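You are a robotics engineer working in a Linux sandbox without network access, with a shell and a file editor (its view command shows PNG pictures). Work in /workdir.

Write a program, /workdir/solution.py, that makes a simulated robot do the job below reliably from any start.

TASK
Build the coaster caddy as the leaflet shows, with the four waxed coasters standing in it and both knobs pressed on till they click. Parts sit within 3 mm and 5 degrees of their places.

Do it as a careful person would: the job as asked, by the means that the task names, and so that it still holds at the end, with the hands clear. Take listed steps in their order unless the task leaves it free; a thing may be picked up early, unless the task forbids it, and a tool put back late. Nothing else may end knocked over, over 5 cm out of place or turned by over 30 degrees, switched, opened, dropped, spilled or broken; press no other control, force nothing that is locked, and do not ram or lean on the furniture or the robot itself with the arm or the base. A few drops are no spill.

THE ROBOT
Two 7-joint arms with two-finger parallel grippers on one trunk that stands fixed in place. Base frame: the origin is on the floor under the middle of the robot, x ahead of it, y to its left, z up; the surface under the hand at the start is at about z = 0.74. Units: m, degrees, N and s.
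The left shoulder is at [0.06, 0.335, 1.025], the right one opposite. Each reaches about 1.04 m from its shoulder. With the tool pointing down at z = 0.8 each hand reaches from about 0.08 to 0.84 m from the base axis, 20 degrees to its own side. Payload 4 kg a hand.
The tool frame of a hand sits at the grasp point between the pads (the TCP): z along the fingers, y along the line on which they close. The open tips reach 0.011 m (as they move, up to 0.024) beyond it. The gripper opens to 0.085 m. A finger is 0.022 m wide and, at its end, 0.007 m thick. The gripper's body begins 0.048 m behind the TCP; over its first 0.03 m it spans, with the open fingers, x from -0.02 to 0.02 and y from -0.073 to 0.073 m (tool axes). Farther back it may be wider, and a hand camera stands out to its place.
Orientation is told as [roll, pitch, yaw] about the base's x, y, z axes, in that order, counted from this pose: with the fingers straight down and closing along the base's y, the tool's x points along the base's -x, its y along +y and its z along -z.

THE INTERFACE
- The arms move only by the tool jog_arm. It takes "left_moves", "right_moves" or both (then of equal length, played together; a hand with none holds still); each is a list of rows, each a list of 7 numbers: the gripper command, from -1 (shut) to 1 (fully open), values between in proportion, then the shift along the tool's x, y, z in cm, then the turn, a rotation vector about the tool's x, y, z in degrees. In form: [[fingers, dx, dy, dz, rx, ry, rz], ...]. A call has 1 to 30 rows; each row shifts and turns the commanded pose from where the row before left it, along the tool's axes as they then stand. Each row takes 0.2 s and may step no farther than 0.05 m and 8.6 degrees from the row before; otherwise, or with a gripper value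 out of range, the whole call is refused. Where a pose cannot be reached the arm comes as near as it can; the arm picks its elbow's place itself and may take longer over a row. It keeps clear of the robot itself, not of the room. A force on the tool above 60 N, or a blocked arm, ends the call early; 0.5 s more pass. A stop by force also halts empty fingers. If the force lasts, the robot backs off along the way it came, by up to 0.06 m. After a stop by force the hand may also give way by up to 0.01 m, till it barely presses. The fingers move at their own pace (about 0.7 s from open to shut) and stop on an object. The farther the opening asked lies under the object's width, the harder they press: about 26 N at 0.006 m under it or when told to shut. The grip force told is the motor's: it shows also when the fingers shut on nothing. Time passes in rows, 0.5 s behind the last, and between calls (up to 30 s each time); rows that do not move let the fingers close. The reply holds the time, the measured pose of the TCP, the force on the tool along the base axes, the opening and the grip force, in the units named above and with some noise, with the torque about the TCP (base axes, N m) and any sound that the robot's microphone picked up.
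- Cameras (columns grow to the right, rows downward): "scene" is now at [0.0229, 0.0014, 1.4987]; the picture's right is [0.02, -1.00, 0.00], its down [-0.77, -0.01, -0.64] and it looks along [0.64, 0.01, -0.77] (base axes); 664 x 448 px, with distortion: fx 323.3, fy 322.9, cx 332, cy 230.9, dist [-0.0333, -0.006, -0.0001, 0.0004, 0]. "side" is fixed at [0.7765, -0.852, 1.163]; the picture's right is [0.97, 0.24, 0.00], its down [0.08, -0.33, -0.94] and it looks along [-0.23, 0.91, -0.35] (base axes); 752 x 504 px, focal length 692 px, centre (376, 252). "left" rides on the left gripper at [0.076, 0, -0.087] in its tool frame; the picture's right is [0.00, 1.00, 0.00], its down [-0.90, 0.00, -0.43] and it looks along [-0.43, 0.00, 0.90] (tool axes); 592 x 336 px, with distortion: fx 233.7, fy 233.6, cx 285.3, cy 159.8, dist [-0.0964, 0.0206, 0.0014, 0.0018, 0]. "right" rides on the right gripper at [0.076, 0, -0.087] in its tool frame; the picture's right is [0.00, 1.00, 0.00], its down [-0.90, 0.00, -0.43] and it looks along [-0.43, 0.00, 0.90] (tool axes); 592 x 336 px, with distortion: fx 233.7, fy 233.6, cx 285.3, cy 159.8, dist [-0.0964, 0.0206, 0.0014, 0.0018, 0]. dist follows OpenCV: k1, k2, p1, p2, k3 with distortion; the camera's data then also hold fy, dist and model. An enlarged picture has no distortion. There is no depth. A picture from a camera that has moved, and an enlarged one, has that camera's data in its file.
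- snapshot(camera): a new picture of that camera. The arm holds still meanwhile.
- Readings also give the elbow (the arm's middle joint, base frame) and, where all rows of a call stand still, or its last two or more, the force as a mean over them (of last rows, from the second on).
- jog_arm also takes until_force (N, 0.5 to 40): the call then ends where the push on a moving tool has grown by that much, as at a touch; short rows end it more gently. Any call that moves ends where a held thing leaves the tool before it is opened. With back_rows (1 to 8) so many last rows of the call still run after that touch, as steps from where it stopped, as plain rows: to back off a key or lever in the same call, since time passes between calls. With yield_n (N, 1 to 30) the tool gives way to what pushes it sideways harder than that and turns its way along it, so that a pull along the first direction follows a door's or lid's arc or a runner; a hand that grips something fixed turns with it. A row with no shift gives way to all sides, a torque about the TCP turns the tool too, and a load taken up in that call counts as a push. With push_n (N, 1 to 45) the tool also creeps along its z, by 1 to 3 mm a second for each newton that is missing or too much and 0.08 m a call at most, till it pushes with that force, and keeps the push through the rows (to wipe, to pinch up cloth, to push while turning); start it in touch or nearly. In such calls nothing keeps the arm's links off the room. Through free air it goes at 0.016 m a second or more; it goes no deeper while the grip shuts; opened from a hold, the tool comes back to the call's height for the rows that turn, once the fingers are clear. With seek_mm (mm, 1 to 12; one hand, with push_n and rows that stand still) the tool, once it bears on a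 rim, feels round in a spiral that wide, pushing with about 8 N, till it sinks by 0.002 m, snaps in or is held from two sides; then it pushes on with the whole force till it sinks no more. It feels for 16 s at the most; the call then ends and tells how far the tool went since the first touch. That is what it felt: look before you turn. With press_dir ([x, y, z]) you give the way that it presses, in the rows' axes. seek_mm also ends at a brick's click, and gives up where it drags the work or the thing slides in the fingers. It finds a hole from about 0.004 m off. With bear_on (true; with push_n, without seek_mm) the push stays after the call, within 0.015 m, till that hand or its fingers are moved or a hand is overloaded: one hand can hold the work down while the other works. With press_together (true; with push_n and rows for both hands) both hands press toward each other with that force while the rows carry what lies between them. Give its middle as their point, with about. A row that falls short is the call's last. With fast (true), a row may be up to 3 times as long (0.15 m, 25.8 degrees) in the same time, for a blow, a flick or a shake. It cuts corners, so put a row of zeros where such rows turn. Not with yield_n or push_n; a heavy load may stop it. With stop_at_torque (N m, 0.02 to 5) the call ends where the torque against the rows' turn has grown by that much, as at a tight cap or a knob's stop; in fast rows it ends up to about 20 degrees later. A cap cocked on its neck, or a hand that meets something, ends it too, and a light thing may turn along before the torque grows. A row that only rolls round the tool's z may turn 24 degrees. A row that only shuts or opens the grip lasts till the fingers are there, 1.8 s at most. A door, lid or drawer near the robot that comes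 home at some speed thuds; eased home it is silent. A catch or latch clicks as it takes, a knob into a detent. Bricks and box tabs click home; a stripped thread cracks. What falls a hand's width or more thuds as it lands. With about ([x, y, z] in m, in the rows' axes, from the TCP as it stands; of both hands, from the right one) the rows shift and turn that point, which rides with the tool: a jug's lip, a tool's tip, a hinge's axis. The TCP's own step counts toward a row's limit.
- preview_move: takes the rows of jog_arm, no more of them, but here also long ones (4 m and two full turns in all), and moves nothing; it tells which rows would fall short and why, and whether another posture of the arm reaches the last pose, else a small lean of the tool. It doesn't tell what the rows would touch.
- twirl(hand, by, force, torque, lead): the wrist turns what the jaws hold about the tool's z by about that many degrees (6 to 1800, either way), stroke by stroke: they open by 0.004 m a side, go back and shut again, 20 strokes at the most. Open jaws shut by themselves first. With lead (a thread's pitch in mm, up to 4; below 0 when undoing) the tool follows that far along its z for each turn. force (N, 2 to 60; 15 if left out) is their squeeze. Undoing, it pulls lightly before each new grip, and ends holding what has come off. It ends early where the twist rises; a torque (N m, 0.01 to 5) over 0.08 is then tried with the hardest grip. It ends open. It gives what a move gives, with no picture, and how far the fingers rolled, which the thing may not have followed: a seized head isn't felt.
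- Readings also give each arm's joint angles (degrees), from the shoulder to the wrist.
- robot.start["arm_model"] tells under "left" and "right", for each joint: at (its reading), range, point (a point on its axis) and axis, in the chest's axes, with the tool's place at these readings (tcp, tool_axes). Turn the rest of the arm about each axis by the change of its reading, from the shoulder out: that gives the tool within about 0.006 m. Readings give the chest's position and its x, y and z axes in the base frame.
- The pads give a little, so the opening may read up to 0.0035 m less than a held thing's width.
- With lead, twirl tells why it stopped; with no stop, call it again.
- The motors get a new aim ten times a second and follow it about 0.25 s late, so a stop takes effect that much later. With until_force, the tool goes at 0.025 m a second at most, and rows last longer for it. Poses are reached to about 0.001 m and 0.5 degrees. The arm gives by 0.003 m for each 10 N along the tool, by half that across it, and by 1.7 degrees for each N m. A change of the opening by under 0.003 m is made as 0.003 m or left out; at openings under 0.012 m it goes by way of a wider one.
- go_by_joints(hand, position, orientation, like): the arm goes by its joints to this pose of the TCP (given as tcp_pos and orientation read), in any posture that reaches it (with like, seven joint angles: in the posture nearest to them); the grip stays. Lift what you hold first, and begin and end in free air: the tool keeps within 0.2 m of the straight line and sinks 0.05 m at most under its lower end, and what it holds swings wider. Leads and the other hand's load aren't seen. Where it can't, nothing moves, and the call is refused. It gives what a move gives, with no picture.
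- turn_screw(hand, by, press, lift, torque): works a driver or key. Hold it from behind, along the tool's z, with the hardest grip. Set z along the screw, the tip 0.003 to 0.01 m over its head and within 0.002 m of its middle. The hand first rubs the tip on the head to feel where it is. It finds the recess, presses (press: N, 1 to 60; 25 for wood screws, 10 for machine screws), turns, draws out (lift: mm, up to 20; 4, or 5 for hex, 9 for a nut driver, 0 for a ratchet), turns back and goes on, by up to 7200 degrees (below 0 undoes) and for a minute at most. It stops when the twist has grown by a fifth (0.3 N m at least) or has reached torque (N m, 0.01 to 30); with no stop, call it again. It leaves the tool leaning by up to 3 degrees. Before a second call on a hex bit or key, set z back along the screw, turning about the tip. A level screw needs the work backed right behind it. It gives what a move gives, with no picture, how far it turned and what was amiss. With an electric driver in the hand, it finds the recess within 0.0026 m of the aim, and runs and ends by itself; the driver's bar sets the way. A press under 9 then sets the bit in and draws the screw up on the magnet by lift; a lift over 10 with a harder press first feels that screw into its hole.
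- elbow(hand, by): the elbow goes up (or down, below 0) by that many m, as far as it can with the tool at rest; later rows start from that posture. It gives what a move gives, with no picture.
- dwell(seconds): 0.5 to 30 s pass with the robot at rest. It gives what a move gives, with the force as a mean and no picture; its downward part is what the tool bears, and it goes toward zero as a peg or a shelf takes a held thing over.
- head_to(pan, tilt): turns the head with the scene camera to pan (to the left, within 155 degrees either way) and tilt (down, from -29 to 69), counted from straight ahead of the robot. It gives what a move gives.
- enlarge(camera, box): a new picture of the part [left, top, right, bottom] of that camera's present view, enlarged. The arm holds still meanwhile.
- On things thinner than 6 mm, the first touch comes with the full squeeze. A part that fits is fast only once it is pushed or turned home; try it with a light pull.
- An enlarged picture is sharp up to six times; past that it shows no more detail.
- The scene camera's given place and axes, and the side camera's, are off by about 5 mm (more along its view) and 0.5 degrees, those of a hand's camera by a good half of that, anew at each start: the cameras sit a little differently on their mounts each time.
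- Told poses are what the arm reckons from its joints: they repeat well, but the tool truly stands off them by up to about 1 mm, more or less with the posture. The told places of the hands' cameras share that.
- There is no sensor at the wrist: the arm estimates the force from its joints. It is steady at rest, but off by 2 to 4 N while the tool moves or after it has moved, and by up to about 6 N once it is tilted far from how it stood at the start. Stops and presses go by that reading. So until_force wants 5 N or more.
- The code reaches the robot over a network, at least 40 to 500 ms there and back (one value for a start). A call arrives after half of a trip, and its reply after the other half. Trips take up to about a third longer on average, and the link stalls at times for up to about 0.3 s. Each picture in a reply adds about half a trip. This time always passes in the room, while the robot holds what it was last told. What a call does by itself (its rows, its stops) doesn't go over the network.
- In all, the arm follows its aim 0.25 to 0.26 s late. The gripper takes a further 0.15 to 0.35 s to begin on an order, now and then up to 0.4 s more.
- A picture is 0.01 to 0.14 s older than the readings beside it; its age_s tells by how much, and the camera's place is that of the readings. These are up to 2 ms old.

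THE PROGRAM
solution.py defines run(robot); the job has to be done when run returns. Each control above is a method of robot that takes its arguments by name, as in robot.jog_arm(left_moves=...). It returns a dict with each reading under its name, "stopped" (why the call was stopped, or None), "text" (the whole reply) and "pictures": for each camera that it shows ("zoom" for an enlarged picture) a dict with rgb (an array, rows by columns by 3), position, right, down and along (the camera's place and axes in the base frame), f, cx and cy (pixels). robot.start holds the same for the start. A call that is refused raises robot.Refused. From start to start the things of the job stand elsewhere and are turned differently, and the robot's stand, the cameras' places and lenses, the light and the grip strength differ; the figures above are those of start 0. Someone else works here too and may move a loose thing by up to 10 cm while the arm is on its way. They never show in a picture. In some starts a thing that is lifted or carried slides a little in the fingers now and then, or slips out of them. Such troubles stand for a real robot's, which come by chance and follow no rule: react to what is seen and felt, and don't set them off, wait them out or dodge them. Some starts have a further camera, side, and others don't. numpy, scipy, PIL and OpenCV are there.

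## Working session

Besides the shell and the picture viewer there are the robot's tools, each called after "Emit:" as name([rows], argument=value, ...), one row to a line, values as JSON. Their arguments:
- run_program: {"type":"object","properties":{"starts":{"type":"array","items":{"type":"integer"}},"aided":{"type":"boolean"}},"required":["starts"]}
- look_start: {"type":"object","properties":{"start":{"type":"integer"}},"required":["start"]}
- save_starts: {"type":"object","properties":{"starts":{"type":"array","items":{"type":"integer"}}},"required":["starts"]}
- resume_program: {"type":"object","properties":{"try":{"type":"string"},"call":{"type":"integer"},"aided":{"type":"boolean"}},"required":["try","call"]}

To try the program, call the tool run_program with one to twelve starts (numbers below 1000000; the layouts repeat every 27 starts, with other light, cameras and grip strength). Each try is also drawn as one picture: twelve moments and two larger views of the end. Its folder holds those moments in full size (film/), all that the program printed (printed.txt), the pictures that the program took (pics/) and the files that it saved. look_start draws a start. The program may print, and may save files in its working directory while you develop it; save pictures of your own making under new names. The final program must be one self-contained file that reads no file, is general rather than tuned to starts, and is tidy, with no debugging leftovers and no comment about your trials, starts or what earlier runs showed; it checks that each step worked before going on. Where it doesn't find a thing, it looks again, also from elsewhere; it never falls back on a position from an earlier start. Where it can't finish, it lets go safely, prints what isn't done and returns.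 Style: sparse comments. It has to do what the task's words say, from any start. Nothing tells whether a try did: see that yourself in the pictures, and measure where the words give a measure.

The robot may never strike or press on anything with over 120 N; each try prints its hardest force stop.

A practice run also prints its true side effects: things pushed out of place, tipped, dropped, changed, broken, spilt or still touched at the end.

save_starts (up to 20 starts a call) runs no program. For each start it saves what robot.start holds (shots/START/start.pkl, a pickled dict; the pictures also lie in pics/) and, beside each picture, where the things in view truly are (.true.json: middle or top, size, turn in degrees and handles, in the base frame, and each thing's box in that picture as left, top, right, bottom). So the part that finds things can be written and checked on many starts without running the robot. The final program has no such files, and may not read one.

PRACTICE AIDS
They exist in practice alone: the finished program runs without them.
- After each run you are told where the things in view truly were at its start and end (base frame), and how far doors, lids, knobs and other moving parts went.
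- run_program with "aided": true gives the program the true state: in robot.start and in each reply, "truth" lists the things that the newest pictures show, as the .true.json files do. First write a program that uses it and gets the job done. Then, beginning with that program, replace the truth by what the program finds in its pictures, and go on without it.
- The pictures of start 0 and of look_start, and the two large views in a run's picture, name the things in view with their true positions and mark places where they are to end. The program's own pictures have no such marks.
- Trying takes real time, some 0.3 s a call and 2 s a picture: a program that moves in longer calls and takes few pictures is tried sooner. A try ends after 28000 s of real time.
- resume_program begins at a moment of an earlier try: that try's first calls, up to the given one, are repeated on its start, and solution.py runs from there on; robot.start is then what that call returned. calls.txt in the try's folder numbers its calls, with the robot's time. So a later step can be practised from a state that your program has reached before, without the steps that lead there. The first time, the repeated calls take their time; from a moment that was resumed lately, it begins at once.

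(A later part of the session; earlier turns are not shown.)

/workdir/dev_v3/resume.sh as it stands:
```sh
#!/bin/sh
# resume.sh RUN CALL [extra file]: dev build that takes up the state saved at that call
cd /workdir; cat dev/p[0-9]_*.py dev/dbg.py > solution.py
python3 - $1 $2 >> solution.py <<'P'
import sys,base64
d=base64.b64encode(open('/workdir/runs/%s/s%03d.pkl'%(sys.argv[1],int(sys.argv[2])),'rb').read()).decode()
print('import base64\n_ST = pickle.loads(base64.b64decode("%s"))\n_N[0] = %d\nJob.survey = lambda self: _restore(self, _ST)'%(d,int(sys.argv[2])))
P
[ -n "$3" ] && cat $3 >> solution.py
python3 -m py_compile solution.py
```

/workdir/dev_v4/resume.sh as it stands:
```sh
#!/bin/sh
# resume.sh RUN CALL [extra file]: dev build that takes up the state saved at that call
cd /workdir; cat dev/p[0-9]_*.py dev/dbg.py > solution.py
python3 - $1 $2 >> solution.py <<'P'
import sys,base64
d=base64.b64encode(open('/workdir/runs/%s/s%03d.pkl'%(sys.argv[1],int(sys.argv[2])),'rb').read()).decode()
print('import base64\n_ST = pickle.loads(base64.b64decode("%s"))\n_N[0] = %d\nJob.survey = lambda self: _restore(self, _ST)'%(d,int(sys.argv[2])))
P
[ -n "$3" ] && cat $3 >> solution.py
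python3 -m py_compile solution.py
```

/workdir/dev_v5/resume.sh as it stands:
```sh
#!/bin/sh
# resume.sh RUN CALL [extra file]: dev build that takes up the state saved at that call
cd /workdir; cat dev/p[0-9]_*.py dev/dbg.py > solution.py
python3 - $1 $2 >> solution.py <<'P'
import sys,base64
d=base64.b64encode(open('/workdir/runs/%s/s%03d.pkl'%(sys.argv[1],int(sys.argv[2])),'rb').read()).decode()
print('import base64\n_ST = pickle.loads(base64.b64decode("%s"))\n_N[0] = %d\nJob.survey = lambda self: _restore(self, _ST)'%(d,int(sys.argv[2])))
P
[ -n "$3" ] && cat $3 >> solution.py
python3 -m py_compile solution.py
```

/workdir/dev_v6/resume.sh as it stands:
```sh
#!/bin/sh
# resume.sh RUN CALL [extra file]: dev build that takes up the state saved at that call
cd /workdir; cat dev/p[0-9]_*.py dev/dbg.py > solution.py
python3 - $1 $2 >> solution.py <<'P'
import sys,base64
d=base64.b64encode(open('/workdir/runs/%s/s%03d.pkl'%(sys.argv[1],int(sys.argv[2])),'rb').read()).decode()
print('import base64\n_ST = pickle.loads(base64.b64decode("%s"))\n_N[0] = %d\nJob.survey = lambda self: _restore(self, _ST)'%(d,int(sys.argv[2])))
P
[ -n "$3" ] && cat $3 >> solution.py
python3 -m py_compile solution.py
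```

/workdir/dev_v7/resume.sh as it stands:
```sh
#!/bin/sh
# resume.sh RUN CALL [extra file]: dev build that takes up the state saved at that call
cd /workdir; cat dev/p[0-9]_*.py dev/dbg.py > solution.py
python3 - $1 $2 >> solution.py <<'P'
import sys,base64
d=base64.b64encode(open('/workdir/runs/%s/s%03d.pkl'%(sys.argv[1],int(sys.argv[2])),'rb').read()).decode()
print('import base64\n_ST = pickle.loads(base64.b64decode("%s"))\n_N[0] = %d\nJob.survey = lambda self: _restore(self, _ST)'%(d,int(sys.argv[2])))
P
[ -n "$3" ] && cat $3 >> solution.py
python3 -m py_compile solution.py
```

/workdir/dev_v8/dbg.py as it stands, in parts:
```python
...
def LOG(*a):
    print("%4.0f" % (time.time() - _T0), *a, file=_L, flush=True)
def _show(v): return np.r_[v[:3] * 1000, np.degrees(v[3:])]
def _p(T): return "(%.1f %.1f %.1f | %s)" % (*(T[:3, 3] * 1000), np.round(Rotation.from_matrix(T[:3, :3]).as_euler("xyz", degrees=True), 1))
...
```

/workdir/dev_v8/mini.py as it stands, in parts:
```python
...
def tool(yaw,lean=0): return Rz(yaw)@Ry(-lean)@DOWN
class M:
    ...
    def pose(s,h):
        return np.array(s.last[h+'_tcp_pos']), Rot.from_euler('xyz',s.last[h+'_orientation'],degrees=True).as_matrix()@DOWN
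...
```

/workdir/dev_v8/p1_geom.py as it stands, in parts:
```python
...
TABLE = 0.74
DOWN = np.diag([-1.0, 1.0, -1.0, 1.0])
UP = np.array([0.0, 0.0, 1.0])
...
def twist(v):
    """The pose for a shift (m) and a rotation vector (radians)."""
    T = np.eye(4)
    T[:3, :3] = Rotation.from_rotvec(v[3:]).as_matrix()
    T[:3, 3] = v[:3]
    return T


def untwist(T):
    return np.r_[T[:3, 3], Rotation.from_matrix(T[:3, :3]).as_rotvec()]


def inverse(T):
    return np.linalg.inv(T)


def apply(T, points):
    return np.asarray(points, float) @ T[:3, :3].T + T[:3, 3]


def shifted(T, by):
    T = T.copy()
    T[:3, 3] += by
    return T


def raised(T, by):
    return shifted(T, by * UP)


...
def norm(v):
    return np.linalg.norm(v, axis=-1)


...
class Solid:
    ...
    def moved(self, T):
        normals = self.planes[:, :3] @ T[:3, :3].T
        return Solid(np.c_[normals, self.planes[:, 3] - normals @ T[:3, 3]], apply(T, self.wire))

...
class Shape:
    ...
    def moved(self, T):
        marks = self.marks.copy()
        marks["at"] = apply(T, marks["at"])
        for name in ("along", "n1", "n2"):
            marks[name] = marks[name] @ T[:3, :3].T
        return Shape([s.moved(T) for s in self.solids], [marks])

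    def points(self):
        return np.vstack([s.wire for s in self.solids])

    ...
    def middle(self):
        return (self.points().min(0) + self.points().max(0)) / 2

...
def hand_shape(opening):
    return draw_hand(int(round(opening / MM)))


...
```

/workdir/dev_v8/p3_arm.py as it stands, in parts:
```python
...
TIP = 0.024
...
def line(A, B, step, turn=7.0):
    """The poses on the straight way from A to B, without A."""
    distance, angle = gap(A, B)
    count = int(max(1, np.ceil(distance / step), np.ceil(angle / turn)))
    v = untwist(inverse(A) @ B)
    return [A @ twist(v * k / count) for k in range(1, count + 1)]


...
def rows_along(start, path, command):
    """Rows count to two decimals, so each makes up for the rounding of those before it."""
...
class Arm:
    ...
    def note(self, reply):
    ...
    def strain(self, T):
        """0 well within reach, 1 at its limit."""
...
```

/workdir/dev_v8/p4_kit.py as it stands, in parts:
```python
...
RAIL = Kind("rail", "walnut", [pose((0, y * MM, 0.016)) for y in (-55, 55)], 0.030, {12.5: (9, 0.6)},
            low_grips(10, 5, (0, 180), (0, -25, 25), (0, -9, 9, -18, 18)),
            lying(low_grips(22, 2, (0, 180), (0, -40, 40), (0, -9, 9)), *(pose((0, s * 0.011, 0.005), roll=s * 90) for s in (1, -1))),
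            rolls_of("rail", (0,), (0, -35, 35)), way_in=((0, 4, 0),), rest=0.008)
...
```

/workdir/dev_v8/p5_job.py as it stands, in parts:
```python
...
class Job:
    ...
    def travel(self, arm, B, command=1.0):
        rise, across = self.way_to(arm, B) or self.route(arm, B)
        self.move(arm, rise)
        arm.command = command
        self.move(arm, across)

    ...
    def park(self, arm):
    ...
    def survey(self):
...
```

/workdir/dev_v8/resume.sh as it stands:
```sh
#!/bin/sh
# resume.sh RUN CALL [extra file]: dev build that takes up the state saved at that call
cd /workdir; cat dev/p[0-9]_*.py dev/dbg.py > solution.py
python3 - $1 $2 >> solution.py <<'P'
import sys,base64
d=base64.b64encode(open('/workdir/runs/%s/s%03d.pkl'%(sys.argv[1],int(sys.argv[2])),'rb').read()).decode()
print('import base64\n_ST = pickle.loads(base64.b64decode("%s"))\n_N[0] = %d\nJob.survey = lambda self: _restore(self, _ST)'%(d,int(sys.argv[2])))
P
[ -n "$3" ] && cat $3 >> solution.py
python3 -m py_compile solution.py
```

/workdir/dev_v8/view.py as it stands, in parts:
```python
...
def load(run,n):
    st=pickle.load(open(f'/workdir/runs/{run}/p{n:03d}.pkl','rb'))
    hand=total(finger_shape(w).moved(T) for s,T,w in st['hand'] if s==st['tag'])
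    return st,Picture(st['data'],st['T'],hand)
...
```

```bash
cd /workdir; grep -n "PLAN\|TROUBLE\|LOCATED\|STATE" runs/050_start91/log.txt | cut -c1-200 | tail -42 | grep -v STATE; grep -n "PLAN coaster Roll" -A 24 runs/050_start91/log.txt | grep -v "fit\|preview" | cut -c1-180 | sed -n 1,22p;  grep -n "PLAN coaster Roll" -A 24 runs/050_start91/log.txt | grep -v "fit\|preview" | cut -c1-180 | tail -20; echo; grep -n "PLAN coaster Roll" -A 26 runs/037_start18/log.txt | grep -v "fit\|preview"| cut -c1-180 | head -22
```

```text
383: 779 LOCATED coaster True loose [('(408.9 -160.5 749.3 | [ 83.3  -2.8 179.3])', array([ 409.8, -113.3,  754.8]))] fitted 7
386: 815 TROUBLE the coaster can't be reached
413: 898 LOCATED coaster True loose [('(408.4 -161.9 748.5 | [ 82.5   0.3 179.1])', array([ 409.1, -114.8,  754.7]))] fitted 7
416: 928 TROUBLE the coaster can't be reached
444:1029 LOCATED coaster True loose [('(408.4 -161.8 748.3 | [ 82.7   0.2 179. ])', array([ 409.2, -114.7,  754.4]))] fitted 7
447:1074 TROUBLE the coaster can't be reached
474:1153 LOCATED coaster True loose [('(408.1 -161.8 748.2 | [ 82.6   0.2 179. ])', array([ 408.9, -114.7,  754.3]))] fitted 7
477:1183 TROUBLE the coaster can't be reached
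505:1265 LOCATED coaster True loose [('(408.1 -161.8 748.3 | [ 82.6   0.3 179. ])', array([ 408.9, -114.7,  754.4]))] fitted 7
508:1305 TROUBLE the coaster can't be reached
535:1375 LOCATED coaster True loose [('(408.1 -161.8 748.5 | [ 82.7   0.2 178.9])', array([ 408.9, -114.7,  754.6]))] fitted 7
538:1406 TROUBLE the coaster can't be reached
564:1473 LOCATED coaster True loose [('(408.3 -162.0 748.3 | [ 82.7   0.1 179.1])', array([ 409.1, -114.9,  754.4]))] fitted 7
567:1500 TROUBLE the coaster can't be reached
595:1562 LOCATED coaster True loose [('(408.2 -161.7 748.6 | [-82.6  -0.3  -1. ])', array([ 409. , -114.7,  754.8]))] fitted 7
599:1571 PLAN coaster Drag right cost -0.94 part (408.2 -161.7 748.6 | [-82.6  -0.3  -1. ]) grip (0.0 -23.7 47.5 | [90.  66.8 -0. ]) rock 7 seat False 0.0
646:1662 LOCATED coaster True loose [('(401.0 136.7 748.3 | [ 82.7  -0.1 178.8])', array([402. , 183.8, 754.4]))] fitted 7
650:1669 PLAN coaster Drag left cost -0.96 part (401.0 136.7 748.3 | [ 82.7  -0.1 178.8]) grip (0.0 23.7 47.5 | [-90.  -58.5  -0. ]) rock 7 seat False 0.0
686:1725 LOCATED coaster True loose [('(389.6 138.6 750.8 | [  85.7    2.9 -171.8])', array([382.7, 185.4, 754.4]))] fitted 7
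693:1735 PLAN coaster Roll right cost 3.11 part (389.6 138.6 750.8 | [  85.7    2.9 -171.8]) grip (0.0 16.8 58.8 | [  82.8    0.  -180. ]) rock 0 seat False 0.0
747:1828 LOCATED coaster True loose [('(391.1 133.5 751.0 | [-85.6  -3.3   8.4])', array([384. , 180.3, 754.6]))] fitted 7
754:1839 PLAN coaster Roll right cost 0.53 part (391.1 133.5 751.0 | [-85.6  -3.3   8.4]) grip (-0.0 -16.8 58.8 | [82.8  0.   0. ]) rock 0 seat False 0.0
805:1920 LOCATED coaster True loose [('(430.7 183.9 747.5 | [ 90.    0.  -81.5])', array([383.7, 176.9, 747.5]))] fitted 7
814:1932 PLAN coaster Roll left cost 0.63 part (430.7 183.9 747.5 | [ 90.    0.  -81.5]) grip (11.3 16.8 27.5 | [-97.2 -90.    0. ]) rock 0 seat False 0.0
861:2002 LOCATED coaster True loose [('(428.9 189.4 747.5 | [ 90.    0.  -81.7])', array([381.9, 182.5, 747.5]))] fitted 7
870:2015 PLAN coaster Roll right cost 0.70 part (428.9 189.4 747.5 | [ 90.    0.  -81.7]) grip (-11.3 16.8 47.5 | [-97.2  90.    0. ]) rock 0 seat False 0.0
926:2104 LOCATED coaster True loose [('(335.2 167.5 747.5 | [90.  -0.  98.6])', array([382.2, 174.6, 747.5]))] fitted 7
935:2117 PLAN coaster Roll right cost 0.70 part (335.2 167.5 747.5 | [90.  -0.  98.6]) grip (11.3 16.8 47.5 | [-97.2 -90.    0. ]) rock 0 seat False 0.0
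693:1735 PLAN coaster Roll right cost 3.11 part (389.6 138.6 750.8 | [  85.7    2.9 -171.8]) grip (0.0 16.8 58.8 | [  82.8    0.  -180. ]) rock 0 seat False 0.0
695-1736   #510 t1162 r 1  [0.1304, -0.7492, 1.0809] [0.0, -0.1, -129.7] F [1.4, -1.3, 0.0] w 0.0846 J [-36  24  69  83 -23  88 154]  
696-1741   #511 t1168 r 27  [0.3343, 0.0353, 0.8817] [-1.4, -3.1, -15.4] F [0.7, -1.8, -0.7] w 0.0846 J [ 64  31  13  99  -4  52 114]  
697-1743   #512 t1170 r 5  [0.3795, 0.1993, 0.8393] [-3.1, -2.8, 8.4] F [0.9, -0.3, -1.4] w 0.0846 J [ 64  53   6  62  -1  66 129]  
698-1745   #514 snapshot right
704-1748   #515 t1174 r 4  [0.3809, 0.2035, 0.8385] [-2.9, -2.9, 7.8] F [1.5, -0.6, -0.8] w 0.0788 J [ 64  54   6  61  -1  67 128]  
705-1750   #516 t1178 r 13 {'until_force': 10} [0.3807, 0.2008, 0.7744] [-3.0, -2.9, 7.8] F [0.2, -0.4, 0.7] w 0.0788 J [ 64  58   6  64  -1  59 128]  
706-1751   #517 t1179 r 3  [0.3821, 0.1955, 0.7734] [-2.9, -2.9, 7.8] F [0.9, 0.2, -1.1] w 0.0788 J [ 63  57   6  65  -1  58 128]  
707-1753   #518 t1181 r 5  [0.3824, 0.1959, 0.7697] [-2.9, -2.9, 7.8] F [1.1, 0.1, -0.9] w 0.0788 J [ 63  58   6  65  -1  58 128]  
708-1756   #519 t1183 r 2  [0.3826, 0.1963, 0.7706] [-3.0, -2.9, 7.8] F [3.0, -0.4, 2.0] w 0.0745 J [ 63  58   6  65  -1  58 128]  
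709-1758   #520 t1185 r 6  [0.3838, 0.179, 0.7858] [15.1, -2.8, 7.9] F [-0.4, 1.0, -1.9] w 0.0741 J [ 50  48  -5  87  -9  32 143]  
710-1760   #521 t1187 r 5  [0.3863, 0.1591, 0.797] [33.4, -3.0, 7.7] F [0.1, 0.6, 0.9] w 0.0741 J [ 23  50 -33 102  -9  10 157]  
711-1762   #522 t1189 r 5  [0.3882, 0.1406, 0.8037] [51.3, -2.6, 7.6] F [-0.2, 2.0, 0.4] w 0.0741 J [ -1  68 -55 111   0  -2 169]  
712-1764   #523 t1190 r 4  [0.3905, 0.1248, 0.8038] [65.8, -3.0, 7.8] F [-1.0, 2.7, -0.1] w 0.0741 J [-14  87 -65 112  13  -2 176]  
713-1765   #524 t1191 r 1  [0.3906, 0.1168, 0.8058] [65.8, -3.0, 7.9] F [-0.5, 2.7, 0.3] w 0.0741 J [-15  86 -65 113  13  -1 176]  
714-1766   #525 t1192 r 1  [0.3923, 0.1096, 0.8067] [65.8, -3.0, 7.8] F [0.5, 2.0, 0.5] w 0.0741 J [-16  86 -65 113  13  -1 176]  
715-1767   #526 t1194 r 1  [0.3933, 0.1036, 0.8069] [65.8, -3.0, 7.8] F [0.1, 2.6, -1.3] w 0.0741 J [-18  86 -65 113  14   0 176]  
716-1768   #527 t1194 r 1  [0.3938, 0.0951, 0.8067] [65.8, -2.9, 7.8] F [0.5, 3.7, -0.7] w 0.0741 J [-19  87 -65 114  14   1 176]  
717-1769   #528 t1196 r 2  [0.394, 0.0952, 0.8066] [65.8, -2.9, 7.8] F [0.4, 4.0, -0.9] w 0.0846 J [-19  87 -65 114  14   1 176]  
--
754:1839 PLAN coaster Roll right cost 0.53 part (391.1 133.5 751.0 | [-85.6  -3.3   8.4]) grip (-0.0 -16.8 58.8 | [82.8  0.   0. ]) rock 0 seat False 0.0
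756-1840   #563 t1264 r 1  [0.1313, -0.7498, 1.0796] [-0.2, -0.2, -129.9] F [1.2, 0.6, -1.1] w 0.0846 J [-119   27  -62   80   24   87  108]  
935:2117 PLAN coaster Roll right cost 0.70 part (335.2 167.5 747.5 | [90.  -0.  98.6]) grip (11.3 16.8 47.5 | [-97.2 -90.    0. ]) rock 0 seat False 0.0
937-2119   #728 t1563 r 1  [0.129, -0.7494, 1.0806] [0.2, 0.0, -130.0] F [0.2, -1.4, -0.8] w 0.085 J [-55  17  35  83 170 -83 -39]  
938-2125   #729 t1571 r 27  [0.3366, 0.0313, 0.8767] [-5.4, -2.3, -15.5] F [-0.1, -0.8, -1.4] w 0.085 J [ 78  36  35  96 162 -59 -53]  
939-2126   #730 t1572 r 5  [0.3791, 0.1924, 0.832] [-7.4, 0.0, 8.5] F [-0.4, -0.2, -2.4] w 0.085 J [ 74  59  33  56 156 -77 -38]  
940-2128   #732 snapshot right
944-2131   #733 t1577 r 4  [0.3812, 0.1998, 0.8319] [-7.1, -0.1, 7.9] F [0.0, -1.3, -2.1] w 0.0792 J [ 74  60  33  54 156 -78 -39]  
945-2133   #734 t1581 r 14 {'until_force': 10} [0.3813, 0.1918, 0.7669] [-7.1, -0.1, 7.9] F [1.6, -1.1, -0.6] w 0.0792 J [ 74  64  33  59 154 -69 -38]  
946-2134   #735 t1582 r 3  [0.3821, 0.1866, 0.7663] [-7.1, -0.1, 7.9] F [0.2, -0.2, -1.1] w 0.0792 J [ 74  63  33  60 154 -69 -37]  
947-2136   #736 t1584 r 5  [0.3823, 0.1874, 0.7628] [-7.2, -0.1, 7.9] F [-0.3, -1.3, 1.3] w 0.0792 J [ 74  64  33  60 154 -68 -37]  
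948-2137   #737 t1586 r 2  [0.3828, 0.1884, 0.7649] [-7.4, -0.1, 7.9] F [-0.9, 0.1, 6.0] w 0.0733 J [ 74  64  33  59 154 -69 -37]  
949-2139   #738 t1588 r 6  [0.3838, 0.1791, 0.772] [2.2, 0.0, 8.1] F [-0.1, -0.2, 0.1] w 0.0722 J [ 71  57  29  73 149 -56 -28] STOP stopped in row 4 (right hand): the held thing l
950-2141   #739 t1590 r 6  [0.3886, 0.1492, 0.7929] [31.4, -0.1, 7.9] F [-0.3, 0.8, 0.1] w 0.0753 J [ 41  46  -1 101 119 -28  19]  
951-2143   #740 t1593 r 5  [0.3901, 0.1296, 0.7998] [50.2, 0.2, 7.8] F [-1.0, 1.6, 0.1] w 0.0753 J [ 14  54 -26 110  90 -26  66]  
952-2144   #741 t1595 r 4  [0.3931, 0.1131, 0.8] [65.9, -0.1, 7.8] F [-1.2, 0.9, -0.5] w 0.0753 J [  4  65 -28 112  84 -40  87]  
953-2145   #742 t1596 r 1  [0.3937, 0.1052, 0.8022] [65.8, -0.1, 7.8] F [-1.7, 3.2, -0.2] w 0.0753 J [  3  64 -28 112  85 -41  86]  
954-2146   #743 t1597 r 1  [0.3951, 0.0982, 0.8034] [65.8, -0.2, 7.8] F [-0.9, 2.1, 0.0] w 0.0753 J [  2  64 -27 113  86 -41  86]  
955-2147   #744 t1598 r 1  [0.395, 0.0923, 0.8031] [65.8, -0.2, 7.8] F [-2.3, 2.6, -0.4] w 0.0753 J [  2  64 -27 113  87 -42  86]  
956-2148   #745 t1599 r 1  [0.3963, 0.0838, 0.8034] [65.8, -0.2, 7.8] F [-0.5, 3.5, -1.8] w 0.0753 J [  1  64 -26 114  88 -42  85]  
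957-2150   #746 t1601 r 2  [0.3962, 0.084, 0.8032] [66.0, 0.3, 7.8] F [0.1, 2.5, -0.7] w 0.085 J [  1  64 -26 113  89 -42  84]  
958-2151   #747 t1604 r 9  [0.3977, 0.0781, 0.8455] [66.0, 0.3, 7.8] F [-2.2, 2.1, 0.3] w 0.085 J [  0  57 -27 115  92 -43  78]  

3:   5 PLAN coaster Roll left cost 0.72 part (314.0 15.3 747.6 | [-74.2   0.1 -75.7]) grip (-0.0 -16.8 58.8 | [-82.8   0.  180. ]) rock 0 seat False 0.0
5-   6   #172 t312 l 1  [0.1299, 0.7499, 1.0804] [0.0, 0.1, 129.8] F [0.3, -1.2, -0.6] w 0.0853 J [-80  16   2  82   0  83 131]  
6-  11   #173 t318 l 26  [0.3551, 0.0267, 0.8812] [-8.5, -0.1, 104.2] F [0.7, 0.6, 2.9] w 0.0853 J [ 29  29 -32 108  31  48  -2]  
7-  13   #175 snapshot left
10-  15   #176 t322 l 4  [0.353, 0.0238, 0.8795] [-8.5, -0.2, 104.2] F [-1.3, 0.3, 2.6] w 0.0792 J [ 29  29 -32 108  32  48  -3]  
11-  19   #177 t327 l 20 {'until_force': 10} [0.3675, 0.0281, 0.7827] [-8.4, -0.2, 104.2] F [0.3, -0.4, 2.2] w 0.0792 J [ 34  40 -22 112  42  34 -11]  
12-  20   #178 t328 l 3  [0.3639, 0.0269, 0.7812] [-8.5, -0.2, 104.2] F [-0.9, -0.4, 2.3] w 0.0792 J [ 35  40 -22 113  42  34 -12]  
13-  21   #179 t330 l 5  [0.3641, 0.0272, 0.777] [-8.4, -0.1, 104.2] F [0.1, 0.1, 3.2] w 0.0795 J [ 35  40 -22 113  42  33 -13]  
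14-  23   #180 t331 l 2  [0.364, 0.0268, 0.7789] [-8.2, 0.1, 104.3] F [0.0, 1.2, 5.8] w 0.0748 J [ 35  40 -22 113  42  33 -12]  
15-  25   #181 t333 l 6  [0.3488, 0.0226, 0.7906] [-23.5, 0.4, 104.6] F [3.2, 0.9, 3.7] w 0.0745 J [ 59  37  -5 120  58  31 -40]  
16-  26   #182 t334 l 5  [0.3301, 0.0183, 0.7983] [-38.9, 0.1, 104.5] F [1.1, -0.1, 8.3] w 0.0748 J [ 78  41   2 122  68  41 -64]  
17-  28   #183 t336 l 5  [0.314, 0.0145, 0.802] [-53.9, 0.1, 104.3] F [1.1, 0.9, 7.6] w 0.0748 J [ 91  50   4 120  69  54 -77]  
18-  30   #184 t338 l 4  [0.3007, 0.0113, 0.8021] [-66.3, 0.0, 104.5] F [2.4, 2.1, 8.8] w 0.0745 J [ 93  59  -2 115  69  70 -85]  
19-  31   #185 t339 l 1  [0.2948, 0.01, 0.8041] [-66.5, -0.1, 104.5] F [0.1, 2.2, 1.4] w 0.0737 J [ 93  59  -4 115  69  72 -85] STOP stopped in row 1 (left hand): the held thing le
20-  33   #186 t340 l 1  [0.2865, 0.0077, 0.8048] [-66.0, 0.0, 104.5] F [1.9, 3.0, 5.4] w 0.0745 J [ 92  59  -7 114  69  74 -86]  
21-  34   #187 t341 l 1  [0.2808, 0.0058, 0.8052] [-65.9, 0.1, 104.6] F [0.6, 3.7, 7.7] w 0.0745 J [ 92  59  -7 114  68  74 -85]  
22-  35   #188 t342 l 1  [0.2721, 0.0034, 0.8052] [-66.1, 0.1, 104.5] F [1.3, 1.0, 7.4] w 0.0745 J [ 92  60  -9 113  68  76 -86]  
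23-  37   #189 t344 l 2  [0.2721, 0.0035, 0.8058] [-66.2, 0.0, 104.5] F [1.2, 0.8, -0.5] w 0.0847 J [ 92  60  -9 113  68  76 -86]  
24-  38   #190 t346 l 11  [0.2631, 0.0013, 0.8164] [-65.5, -0.1, 104.4] F [0.7, 2.2, -0.4] w 0.0847 J [ 91  58 -12 113  67  78 -85]  left hand out of reach, approached as far as th
25-  38 TROUBLE the left hand was stopped: the pose is out of reach
26-  39   #191 t347 l 1  [0.259, -0.027, 0.8447] [-65.4, -0.1, 104.4] F [0.9, 1.5, -2.3] w 0.0847 J [ 91  55 -13 108  65  82 -78]  
27-  41   #192 t348 l 5  [0.2583, -0.0268, 0.9349] [-65.4, -0.1, 104.3] F [-0.1, -0.6, -2.2] w 0.0847 J [ 89  43 -16 109  63  88 -68]  
```

```bash
cd /workdir; cat dev/x.sh; cat tmp/e7.py; cat tmp/ld.py; cat dev/drop.py; cat dev/view.py; python3 -c "
import json
for t in json.load(open('shots/0/pics/000_scene.true.json')) if True else []: print(t)" 2>&1 | cut -c1-250 | head -30; ls shots/0 shots/0/pics
```

```text
#!/bin/sh
# x.sh FILE: the library plus an experiment
cd /workdir; cat dev/p[0-9]_*.py dev/dbg.py $1 > solution.py; python3 -m py_compile solution.py

_ds = Job.do_step
def _ds2(self, kind):
    if kind in (BAR, KNOB): raise Trouble("enough")
    _ds(self, kind)
Job.do_step = _ds2
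exec(open('/workdir/dev/h.py').read())
class Rb:
    Refused=KeyError
    def preview_move(s,**k): return {'text':''}
KN={k.name:k for k in STEPS}
def load(run,call,n):
    r=Rb(); r.start=pickle.load(open(f'/workdir/shots/{n%27}/start.pkl','rb'))
    job=Job(r); b=job.bench
    st=pickle.load(open(f'/workdir/runs/{run}/s{call:03d}.pkl','rb'))
    b.base, b.fixed, b.rough, b.keep_off = st["base"], st["fixed"], st["rough"], Shape([Solid(*q) for q in st["keep_off"]])
    b.row = st["row"]
    job.spot = st.get("spot"); b.loose = [Part(KN[n], *r) for n, *r in st["loose"]]; b.fitted = [Part(KN[n], T) for n, T in st["fitted"]]
    for a in job.arms: a.T=a.aim=a.rest; a.joints=[0]*6+[180-a.winding(a.rest)]
    return job
def P(T): return "(%.1f %.1f %.1f | %s)" % (*(T[:3, 3] * 1000), np.round(Rotation.from_matrix(T[:3, :3]).as_euler("xyz", degrees=True), 1))

# forced drops
import zlib
_rng = np.random.default_rng(int(time.time() * 1000) % 1000003)
_DROPS = dict(order=None, takes=0, at=None, done=0)
_DROP_P = np.array(globals().get("_DROP_P", [1, 1, 1, 1, 1.6, 1.6, 1.6, 1.6, 0.7, 0.5, 0.5]), float)
_DROPS["order"] = set(_rng.choice(11, globals().get("_DROP_N", 1), False, _DROP_P / _DROP_P.sum()).tolist())
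_take0 = Job.take
def _take1(self, plan):
    _take0(self, plan)
    n = len(self.bench.fitted)
    if n in _DROPS["order"] and plan.seat is not None:
        _DROPS["order"].discard(n); _DROPS["at"] = int(_rng.integers(7, 26))
Job.take = _take1
_move0 = Job.move
def _move1(self, arm, path, **options):
    if not self.holding or _DROPS["at"] is None or len(path) < 6:
        return _move0(self, arm, path, **options)
    k = min(_DROPS["at"], len(path) - 2, 25); _DROPS["at"] = None
    plan = self.holding
    rows = rows_along(arm.aim, path[:k + 2], arm.command)
    for r in rows[k - 1:]: r[0] = 2 * (plan.grip.width + 0.004) / OPEN - 1
    arm.note(arm.robot.jog_arm(**{arm.side + "_moves": rows})); arm.aim = arm.T
    LOG("DROP", plan.part.kind.name, "row", k, "of", len(path), "held", _p(plan.held()))
    arm.width = 0.0; _DROPS["done"] += 1
    self.check_hold()
Job.move = _move1
# view.py RUN N [N...]: pictures with the believed world drawn in
exec(open('/workdir/dev/h.py').read())
def load(run,n):
    st=pickle.load(open(f'/workdir/runs/{run}/p{n:03d}.pkl','rb'))
    hand=total(finger_shape(w).moved(T) for s,T,w in st['hand'] if s==st['tag'])
    return st,Picture(st['data'],st['T'],hand)
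def shapes_of(st):
    sh=[]
    if st['base'] is not None: sh.append((SHAPES['base']+total(SHAPES[n].moved(T) for n,T in st['fitted'])).moved(st['base']))
    sh.append(total(SHAPES[n].moved(T) for n,T,_ in st['loose'])+total(SHAPES[n].moved(T) for n,T in st['fixed'].items()))
    if st['held']:
        T=[T for s,T,w in st['hand'] if s==st['held'][0]][0]; sh.append(SHAPES[st['held'][1]].moved(T@st['held'][2]))
    return sh
if __name__=='__main__':
    ims=[]; k=float(os.environ.get('K',2))
    for n in sys.argv[2:]:
        st,p=load(sys.argv[1],int(n)); ims.append(draw(p,[] if os.environ.get('RAW') else shapes_of(st),k=k))
    save('/workdir/tmp/o.png',ims,int(os.environ.get('C',1)))
time_s
things
shots/0:
pics
start.pkl

shots/0/pics:
000_left.json
000_left.png
000_left.true.json
000_right.json
000_right.png
000_right.true.json
000_scene.json
000_scene.png
000_scene.true.json
000_side.json
000_side.png
000_side.true.json
```

View /workdir/start0/pics/000_side.png

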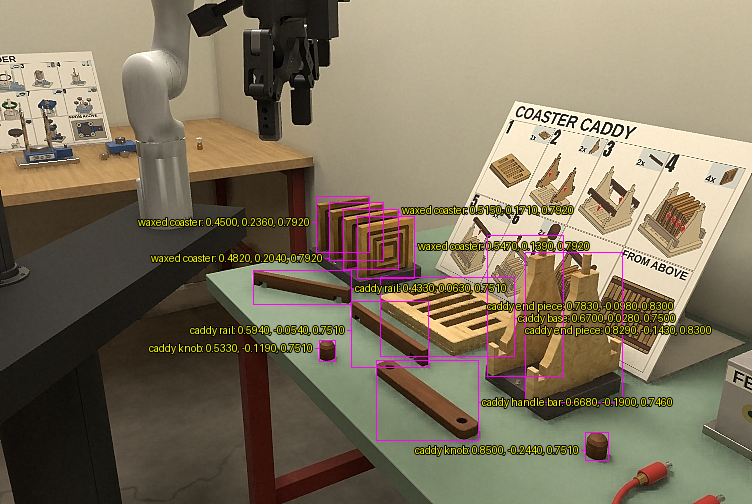

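```bash
cd /workdir; grep -n "STATE" runs/050_start91/log.txt | tail -6; cat > tmp/e10.py <<'E'

def both(job, paths, **options):
    a, b = job.arms
    for first in range(0, len(paths[0]), 28):
        rows = {arm.side + "_moves": rows_along(arm.aim, path[first:first + 28], arm.command) for arm, path in zip(job.arms, paths)}
        r = job.robot.jog_arm(**rows, **options)
        for arm, path in zip(job.arms, paths):
            arm.note(r); arm.aim = arm.T if r["stopped"] or "push_n" in options else path[first:first + 28][-1]
        LOG("   right", r["right_tcp_pos"], r["right_orientation"], r["right_force"], "lag", [_show(untwist(inverse(arm.aim) @ arm.T)) for arm in job.arms])
def truth_of(job, name, near):
    r = job.robot.snapshot(camera="scene")
    ts = [t for t in r["truth"] if name in t["name"]]
    if not ts:
        LOG("TRUTH none"); return None
    t = min(ts, key=lambda t: norm(np.array(t["centre"]) - near))
    LOG("TRUTH", t)
    return t
def corner(T, point, way):
    tips = apply(T, [(x, y, TIP) for x in (-0.0105, 0.0105) for y in (-0.0065, 0.0065)])
    return shifted(T, point - tips[(tips @ way).argmax()])
def build(job):
    job.survey()
    part = [p for p in job.bench.loose if p.stray][0]
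    t = truth_of(job, _NAME, part.middle())
    mid = part.middle()
    axes = [part.T[:3, i] * s for i in ((0,) if part.kind is RAIL else (0, 2)) for s in (1, -1)]
    ax = max(axes, key=lambda v: v[1])
    half = 0.084 if part.kind is RAIL else 0.0475
    up = part.T[:3, 2] if part.kind is RAIL else np.cross(UP, ax) * _SIDE
    off = 0.0055 if part.kind is RAIL else 0.036
    c = np.r_[t["centre"][:2], mid[2]] + up * off
    yaw = np.degrees(np.arctan2(ax[1], ax[0]))
    Ts = []
    for arm in job.arms:
        R = tool((0, 0, 0), yaw + (180 if arm.sign > 0 else 0) + 0, 0)
        R = pose(yaw=yaw + (180 if arm.sign > 0 else 0)) @ pose(pitch=-_LEAN) @ pose(yaw=_SKEW * arm.sign) @ DOWN
        Ts.append(corner(R, c + ax * half * arm.sign, -ax * arm.sign))
        LOG("pose", _p(Ts[-1] @ DOWN), arm.strain(Ts[-1]), "low", hand_shape(0).moved(Ts[-1]).points()[:, 2].min())
    out = [ax * 0.008 * arm.sign for arm in job.arms]
    for arm in job.arms: job.park(arm)
    for arm, T, o in zip(job.arms, Ts, out):
        job.travel(arm, shifted(T, 3 * o + 0.05 * UP), -1.0)
    both(job, [line(arm.aim, shifted(T, o), 0.005)[:0] + [arm.aim @ twist(untwist(inverse(arm.aim) @ shifted(T, o)) * k / 14) for k in range(1, 15)] for arm, T, o in zip(job.arms, Ts, out)])
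    both(job, [[shifted(T, o * s) for s in np.linspace(1, -_BITE / 8, 10)] for T, o in zip(Ts, out)])
    truth_of(job, _NAME, mid)
    R = off + (0.011 if part.kind is RAIL else 0.0475)
    base = [arm.aim for arm in job.arms]
    for a0, a1 in ((0, 45), (45, 90)):
        both(job, [[shifted(T, R * (np.sin(a) * UP - (1 - np.cos(a)) * up) + 0.002 * UP) for a in np.radians(np.linspace(a0, a1, 10))] for T in base])
        truth_of(job, _NAME, mid)
        job.robot.snapshot(camera="left")
    both(job, [[raised(arm.aim, z) for z in np.linspace(0, 0.01, 5)] for arm in job.arms])
    truth_of(job, _NAME, mid)
    job.robot.snapshot(camera="left")
    both(job, [[raised(arm.aim, -z) for z in np.linspace(0, 0.0105 + (mid[2] - TABLE) + 0.002, 10)] for arm in job.arms])
    truth_of(job, _NAME, mid)
    both(job, [[shifted(arm.aim, o * s) for s in np.linspace(0, 2, 10)] for arm, o in zip(job.arms, out)])
    truth_of(job, _NAME, mid)
    job.robot.snapshot(camera="left")
Job.build = build
Job.finish = lambda s: None
E
(cat tmp/e10.py; echo '_NAME, _SIDE, _LEAN, _SKEW, _BITE = "rail", 1, 8, 20, 1.5') > tmp/e10r.py; dev/resume.sh 050_start92 90 tmp/e10r.py
```

```text
648:1662 STATE at call 469
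688:1725 STATE at call 504
749:1828 STATE at call 557
807:1920 STATE at call 610
863:2002 STATE at call 661
928:2104 STATE at call 720
```

Emit:
resume_program(try="050_start92", call=90, aided=true)

```text
start 92: the program ran to its end; ended at 200 s after 30 calls; force stops 0; side effects: none; picture: runs/051_start92/film.png
truly, at the start (base frame, m): caddy base middle [0.532, 0.032, 0.75], turned -90.0 degrees; waxed coaster middle [0.535, 0.299, 0.792], turned 0.0 degrees; waxed coaster middle [0.535, 0.253, 0.792], turned 0.0 degrees; waxed coaster middle [0.535, 0.207, 0.792], turned 0.0 degrees; waxed coaster middle [0.535, 0.161, 0.792], turned 0.0 degrees; caddy end piece middle [0.535, -0.173, 0.83], turned -90.0 degrees; caddy rail middle [0.372, 0.139, 0.751], turned -92.0 degrees; caddy end piece middle [0.535, -0.237, 0.83], turned -90.0 degrees; caddy rail middle [0.422, 0.196, 0.751], turned -85.0 degrees; caddy handle bar middle [0.393, -0.072, 0.746], turned -61.0 degrees; caddy knob middle [0.51, -0.307, 0.751], turned 37.0 degrees; caddy knob middle [0.515, -0.106, 0.751], turned -90.0 degrees; coaster caddy leaflet middle [0.72, -0.013, 0.873], turned -89.0 degrees; red hose plug middle [0.495, -0.378, 0.747], turned -90.0 degrees; red hose plug middle [0.495, -0.432, 0.747], turned -90.0 degrees
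truly, at the end (base frame, m): caddy base middle [0.532, 0.032, 0.75], turned -90.0 degrees; waxed coaster middle [0.535, 0.299, 0.792], turned 0.0 degrees; waxed coaster middle [0.535, 0.253, 0.792], turned 0.0 degrees; waxed coaster middle [0.535, 0.207, 0.792], turned 0.0 degrees; waxed coaster middle [0.535, 0.161, 0.792], turned 0.0 degrees; caddy end piece middle [0.533, 0.098, 0.831], turned -90.0 degrees; caddy rail middle [0.375, 0.11, 0.745], turned -95.0 degrees; caddy end piece middle [0.532, -0.035, 0.831], turned -90.0 degrees; caddy rail middle [0.423, 0.196, 0.751], turned -85.0 degrees; caddy handle bar middle [0.393, -0.072, 0.746], turned -61.0 degrees; caddy knob middle [0.515, -0.106, 0.751], turned -90.0 degrees; coaster caddy leaflet middle [0.72, -0.013, 0.873], turned -89.0 degrees; red hose plug middle [0.495, -0.378, 0.747], turned -90.0 degrees; red trainer hose middle [0.403, -0.443, 0.744]; red hose plug middle [0.495, -0.432, 0.747], turned -90.0 degrees
```

```bash
cd /workdir; cut -c1-330 runs/051_start92/log.txt; ls runs/051_start92/pics
```

```text
 174   #91 snapshot scene
 174 TRUTH {'name': 'caddy rail', 'centre': [0.388, 0.11, 0.745], 'size': [0.168, 0.01, 0.022], 'yaw': -93.0, 'tilt': 90, 'foot_top_z': [0.74, 0.75]}
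 174 pose (401.0 208.8 767.1 | [ -2.8  -7.5 -72.7]) 0.18364564902807487 low 0.7419152603842958
 174 pose (391.1 10.4 767.1 | [ 2.8 -7.5 67. ]) 0.6360909665360168 low 0.7419152603842958
 175   #92 preview every row is in reach
 175   #93 t160 l 1  [0.3707, 0.1691, 0.9413] [-0.1, -30.0, -71.1] F [-0.3, -0.6, 0.1] w 0.0852 J [ -7   7 -11 131 -45  39 -78]  
 180   #94 t165 l 24  [0.1284, 0.7498, 1.0787] [0.0, 0.2, 130.2] F [0.7, -1.7, 1.0] w 0.0852 J [-64  16  24  82  -6  83 137]  
 180   #95 preview every row is in reach
 181   #96 t166 l 1  [0.1284, 0.7502, 1.079] [0.1, 0.2, 130.2] F [0.6, -1.1, 0.2] w 0.0852 J [-64  16  24  82  -7  83 137]  
 187   #97 t171 l 23  [0.402, 0.2322, 0.8765] [-3.1, -7.4, -72.5] F [-1.8, 1.3, 0.9] w 0.0 J [  19   20   13  119  -19   42 -100]  
 188   #98 preview every row is in reach
 189   #99 t172 r 1  [0.1306, -0.7496, 1.0801] [-0.1, 0.0, -129.8] F [-0.2, 0.0, -0.5] w 0.0848 J [-44  20  53  83 -16  85 147]  
 196   #100 t179 r 27  [0.3907, -0.0145, 0.8448] [2.5, -7.3, 67.0] F [-0.3, 0.4, 0.3] w 0.0 J [  72   38   48  108  -46   50 -112]  
 200   #101 t182 l 14  [0.4011, 0.2165, 0.7671] [-2.7, -7.8, -72.7] F [-0.9, 0.5, 1.5] w 0.0 J [ 14  35   4 125 -30  21 -90]  
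 200    right [0.3913, 0.0013, 0.766] [2.5, -7.4, 67.0] [-0.1, -0.9, -0.2] lag [array([-0.19, -0.32,  0.02, -0.05, -0.28,  0.04]), array([ 0.92, -1.07,  0.92,  0.25,  0.12, -0.03])]
 204   #102 t185 l 10  [0.4003, 0.2081, 0.7667] [-2.7, -7.8, -72.7] F [-0.5, 2.5, 0.6] w 0.0 J [ 16  35   4 125 -30  21 -91]  
 204    right [0.392, 0.0107, 0.7668] [2.5, -7.4, 67.0] [-0.4, -1.1, 0.6] lag [array([ 0.99, -0.3 ,  0.27, -0.05, -0.28,  0.04]), array([ 0.8 , -1.28,  0.12,  0.25,  0.12, -0.03])]
 205   #103 snapshot scene
 205 TRUTH {'name': 'caddy rail', 'centre': [0.388, 0.11, 0.745], 'size': [0.168, 0.01, 0.022], 'yaw': -93.0, 'tilt': 90, 'foot_top_z': [0.74, 0.75]}
 208   #104 t188 l 10  [0.3953, 0.2082, 0.7808] [-2.7, -7.8, -72.7] F [0.0, 1.1, 0.0] w 0.0 J [ 17  33   6 126 -30  23 -92]  
 208    right [0.3875, 0.0105, 0.78] [2.5, -7.4, 67.0] [0.8, -0.8, -0.7] lag [array([ 0.85, -0.53, -0.14, -0.05, -0.28,  0.04]), array([ 1.14, -1.77,  0.52,  0.25,  0.12, -0.03])]
 210   #105 snapshot scene
 210 TRUTH {'name': 'caddy rail', 'centre': [0.384, 0.11, 0.759], 'size': [0.168, 0.01, 0.022], 'yaw': -92.0, 'tilt': 89, 'foot_top_z': [0.753, 0.764]}
 211   #106 snapshot left
 214   #107 t191 l 10  [0.3846, 0.2084, 0.7851] [-2.7, -7.7, -72.7] F [0.6, 2.2, 0.8] w 0.0 J [ 18  31   6 127 -30  23 -92]  
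 214    right [0.375, 0.0114, 0.7853] [2.5, -7.4, 67.0] [0.4, -2.1, -0.5] lag [array([ 0.28,  0.3 ,  0.44, -0.05, -0.18,  0.03]), array([ 1.12, -0.84,  0.1 ,  0.25,  0.12, -0.03])]
 216   #108 snapshot scene
 216 TRUTH {'name': 'caddy rail', 'centre': [0.372, 0.11, 0.763], 'size': [0.168, 0.01, 0.022], 'yaw': -93.0, 'tilt': 89, 'foot_top_z': [0.758, 0.769]}
 217   #109 snapshot left
 220   #110 t193 l 5  [0.3843, 0.2089, 0.7958] [-2.6, -7.8, -72.7] F [-1.5, 2.9, -1.5] w 0.0 J [ 18  30   7 127 -29  25 -93]  
 220    right [0.375, 0.0119, 0.7952] [2.5, -7.4, 67.0] [0.0, -2.2, -1.3] lag [array([ 0.75,  0.12, -0.32, -0.15, -0.28,  0.04]), array([ 0.67, -0.66,  0.27,  0.25,  0.12, -0.03])]
 222   #111 snapshot scene
 222 TRUTH {'name': 'caddy rail', 'centre': [0.372, 0.11, 0.774], 'size': [0.168, 0.01, 0.022], 'yaw': -93.0, 'tilt': 89, 'foot_top_z': [0.768, 0.779]}
 223   #112 snapshot left
 226   #113 t196 l 10  [0.3843, 0.2084, 0.778] [-2.7, -7.8, -72.7] F [-0.6, 1.2, 2.8] w 0.0 J [ 17  32   5 128 -31  21 -91]  
 226    right [0.3751, 0.011, 0.7771] [2.5, -7.4, 67.0] [0.0, -0.1, 0.3] lag [array([ 0.31, -0.01,  0.04, -0.05, -0.28,  0.04]), array([ 1.54, -1.12,  0.74,  0.25,  0.12, -0.03])]
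 228   #114 snapshot scene
 228 TRUTH {'name': 'caddy rail', 'centre': [0.372, 0.11, 0.756], 'size': [0.168, 0.01, 0.022], 'yaw': -93.0, 'tilt': 89, 'foot_top_z': [0.75, 0.761]}
 231   #115 t199 l 10  [0.385, 0.2238, 0.7786] [-2.7, -7.8, -72.7] F [-1.0, -1.2, 1.0] w 0.0 J [ 14  32   4 128 -30  21 -89]  
 231    right [0.3738, -0.0044, 0.7777] [2.6, -7.4, 67.0] [-0.3, 1.0, 0.1] lag [array([-0.29, -0.3 , -0.47, -0.05, -0.28,  0.04]), array([ 1.12, -0.41,  0.22,  0.15,  0.12, -0.03])]
 232   #116 snapshot scene
 232 TRUTH {'name': 'caddy rail', 'centre': [0.375, 0.11, 0.745], 'size': [0.168, 0.01, 0.022], 'yaw': -95.0, 'tilt': 90, 'foot_top_z': [0.74, 0.75]}
 233   #117 snapshot left
 235   #118 snapshot left
 235 FINAL left [('caddy base', [0.532, 0.032, 0.75], -90.0, 0), ('waxed coaster', [0.535, 0.299, 0.792], 0.0, 90), ('waxed coaster', [0.535, 0.253, 0.792], 0.0, 90), ('waxed coaster', [0.535, 0.207, 0.792], 0.0, 90), ('waxed coaster', [0.535, 0.161, 0.792], 0.0, 90), ('caddy end piece', [0.533, 0.098, 0.831], -90.0, 0), ('caddy
 236   #119 snapshot right
 236 FINAL right [('caddy base', [0.532, 0.032, 0.75], -90.0, 0), ('waxed coaster', [0.535, 0.299, 0.792], 0.0, 90), ('waxed coaster', [0.535, 0.253, 0.792], 0.0, 90), ('waxed coaster', [0.535, 0.207, 0.792], 0.0, 90), ('waxed coaster', [0.535, 0.161, 0.792], 0.0, 90), ('caddy end piece', [0.533, 0.098, 0.831], -90.0, 0), ('cadd
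 237   #120 snapshot scene
 237 FINAL scene [('caddy base', [0.532, 0.032, 0.75], -90.0, 0), ('waxed coaster', [0.535, 0.299, 0.792], 0.0, 90), ('waxed coaster', [0.535, 0.253, 0.792], 0.0, 90), ('waxed coaster', [0.535, 0.207, 0.792], 0.0, 90), ('waxed coaster', [0.535, 0.161, 0.792], 0.0, 90), ('caddy end piece', [0.533, 0.098, 0.831], -90.0, 0), ('cadd
 237 end
113_left.json
113_left.png
114_scene.json
114_scene.png
128_scene.json
128_scene.png
130_scene.json
130_scene.png
131_left.json
131_left.png
133_scene.json
133_scene.png
134_left.json
134_left.png
136_scene.json
136_scene.png
137_left.json
137_left.png
139_scene.json
139_scene.png
141_scene.json
141_scene.png
142_left.json
142_left.png
143_left.json
143_left.png
144_right.json
144_right.png
145_scene.json
145_scene.png
```

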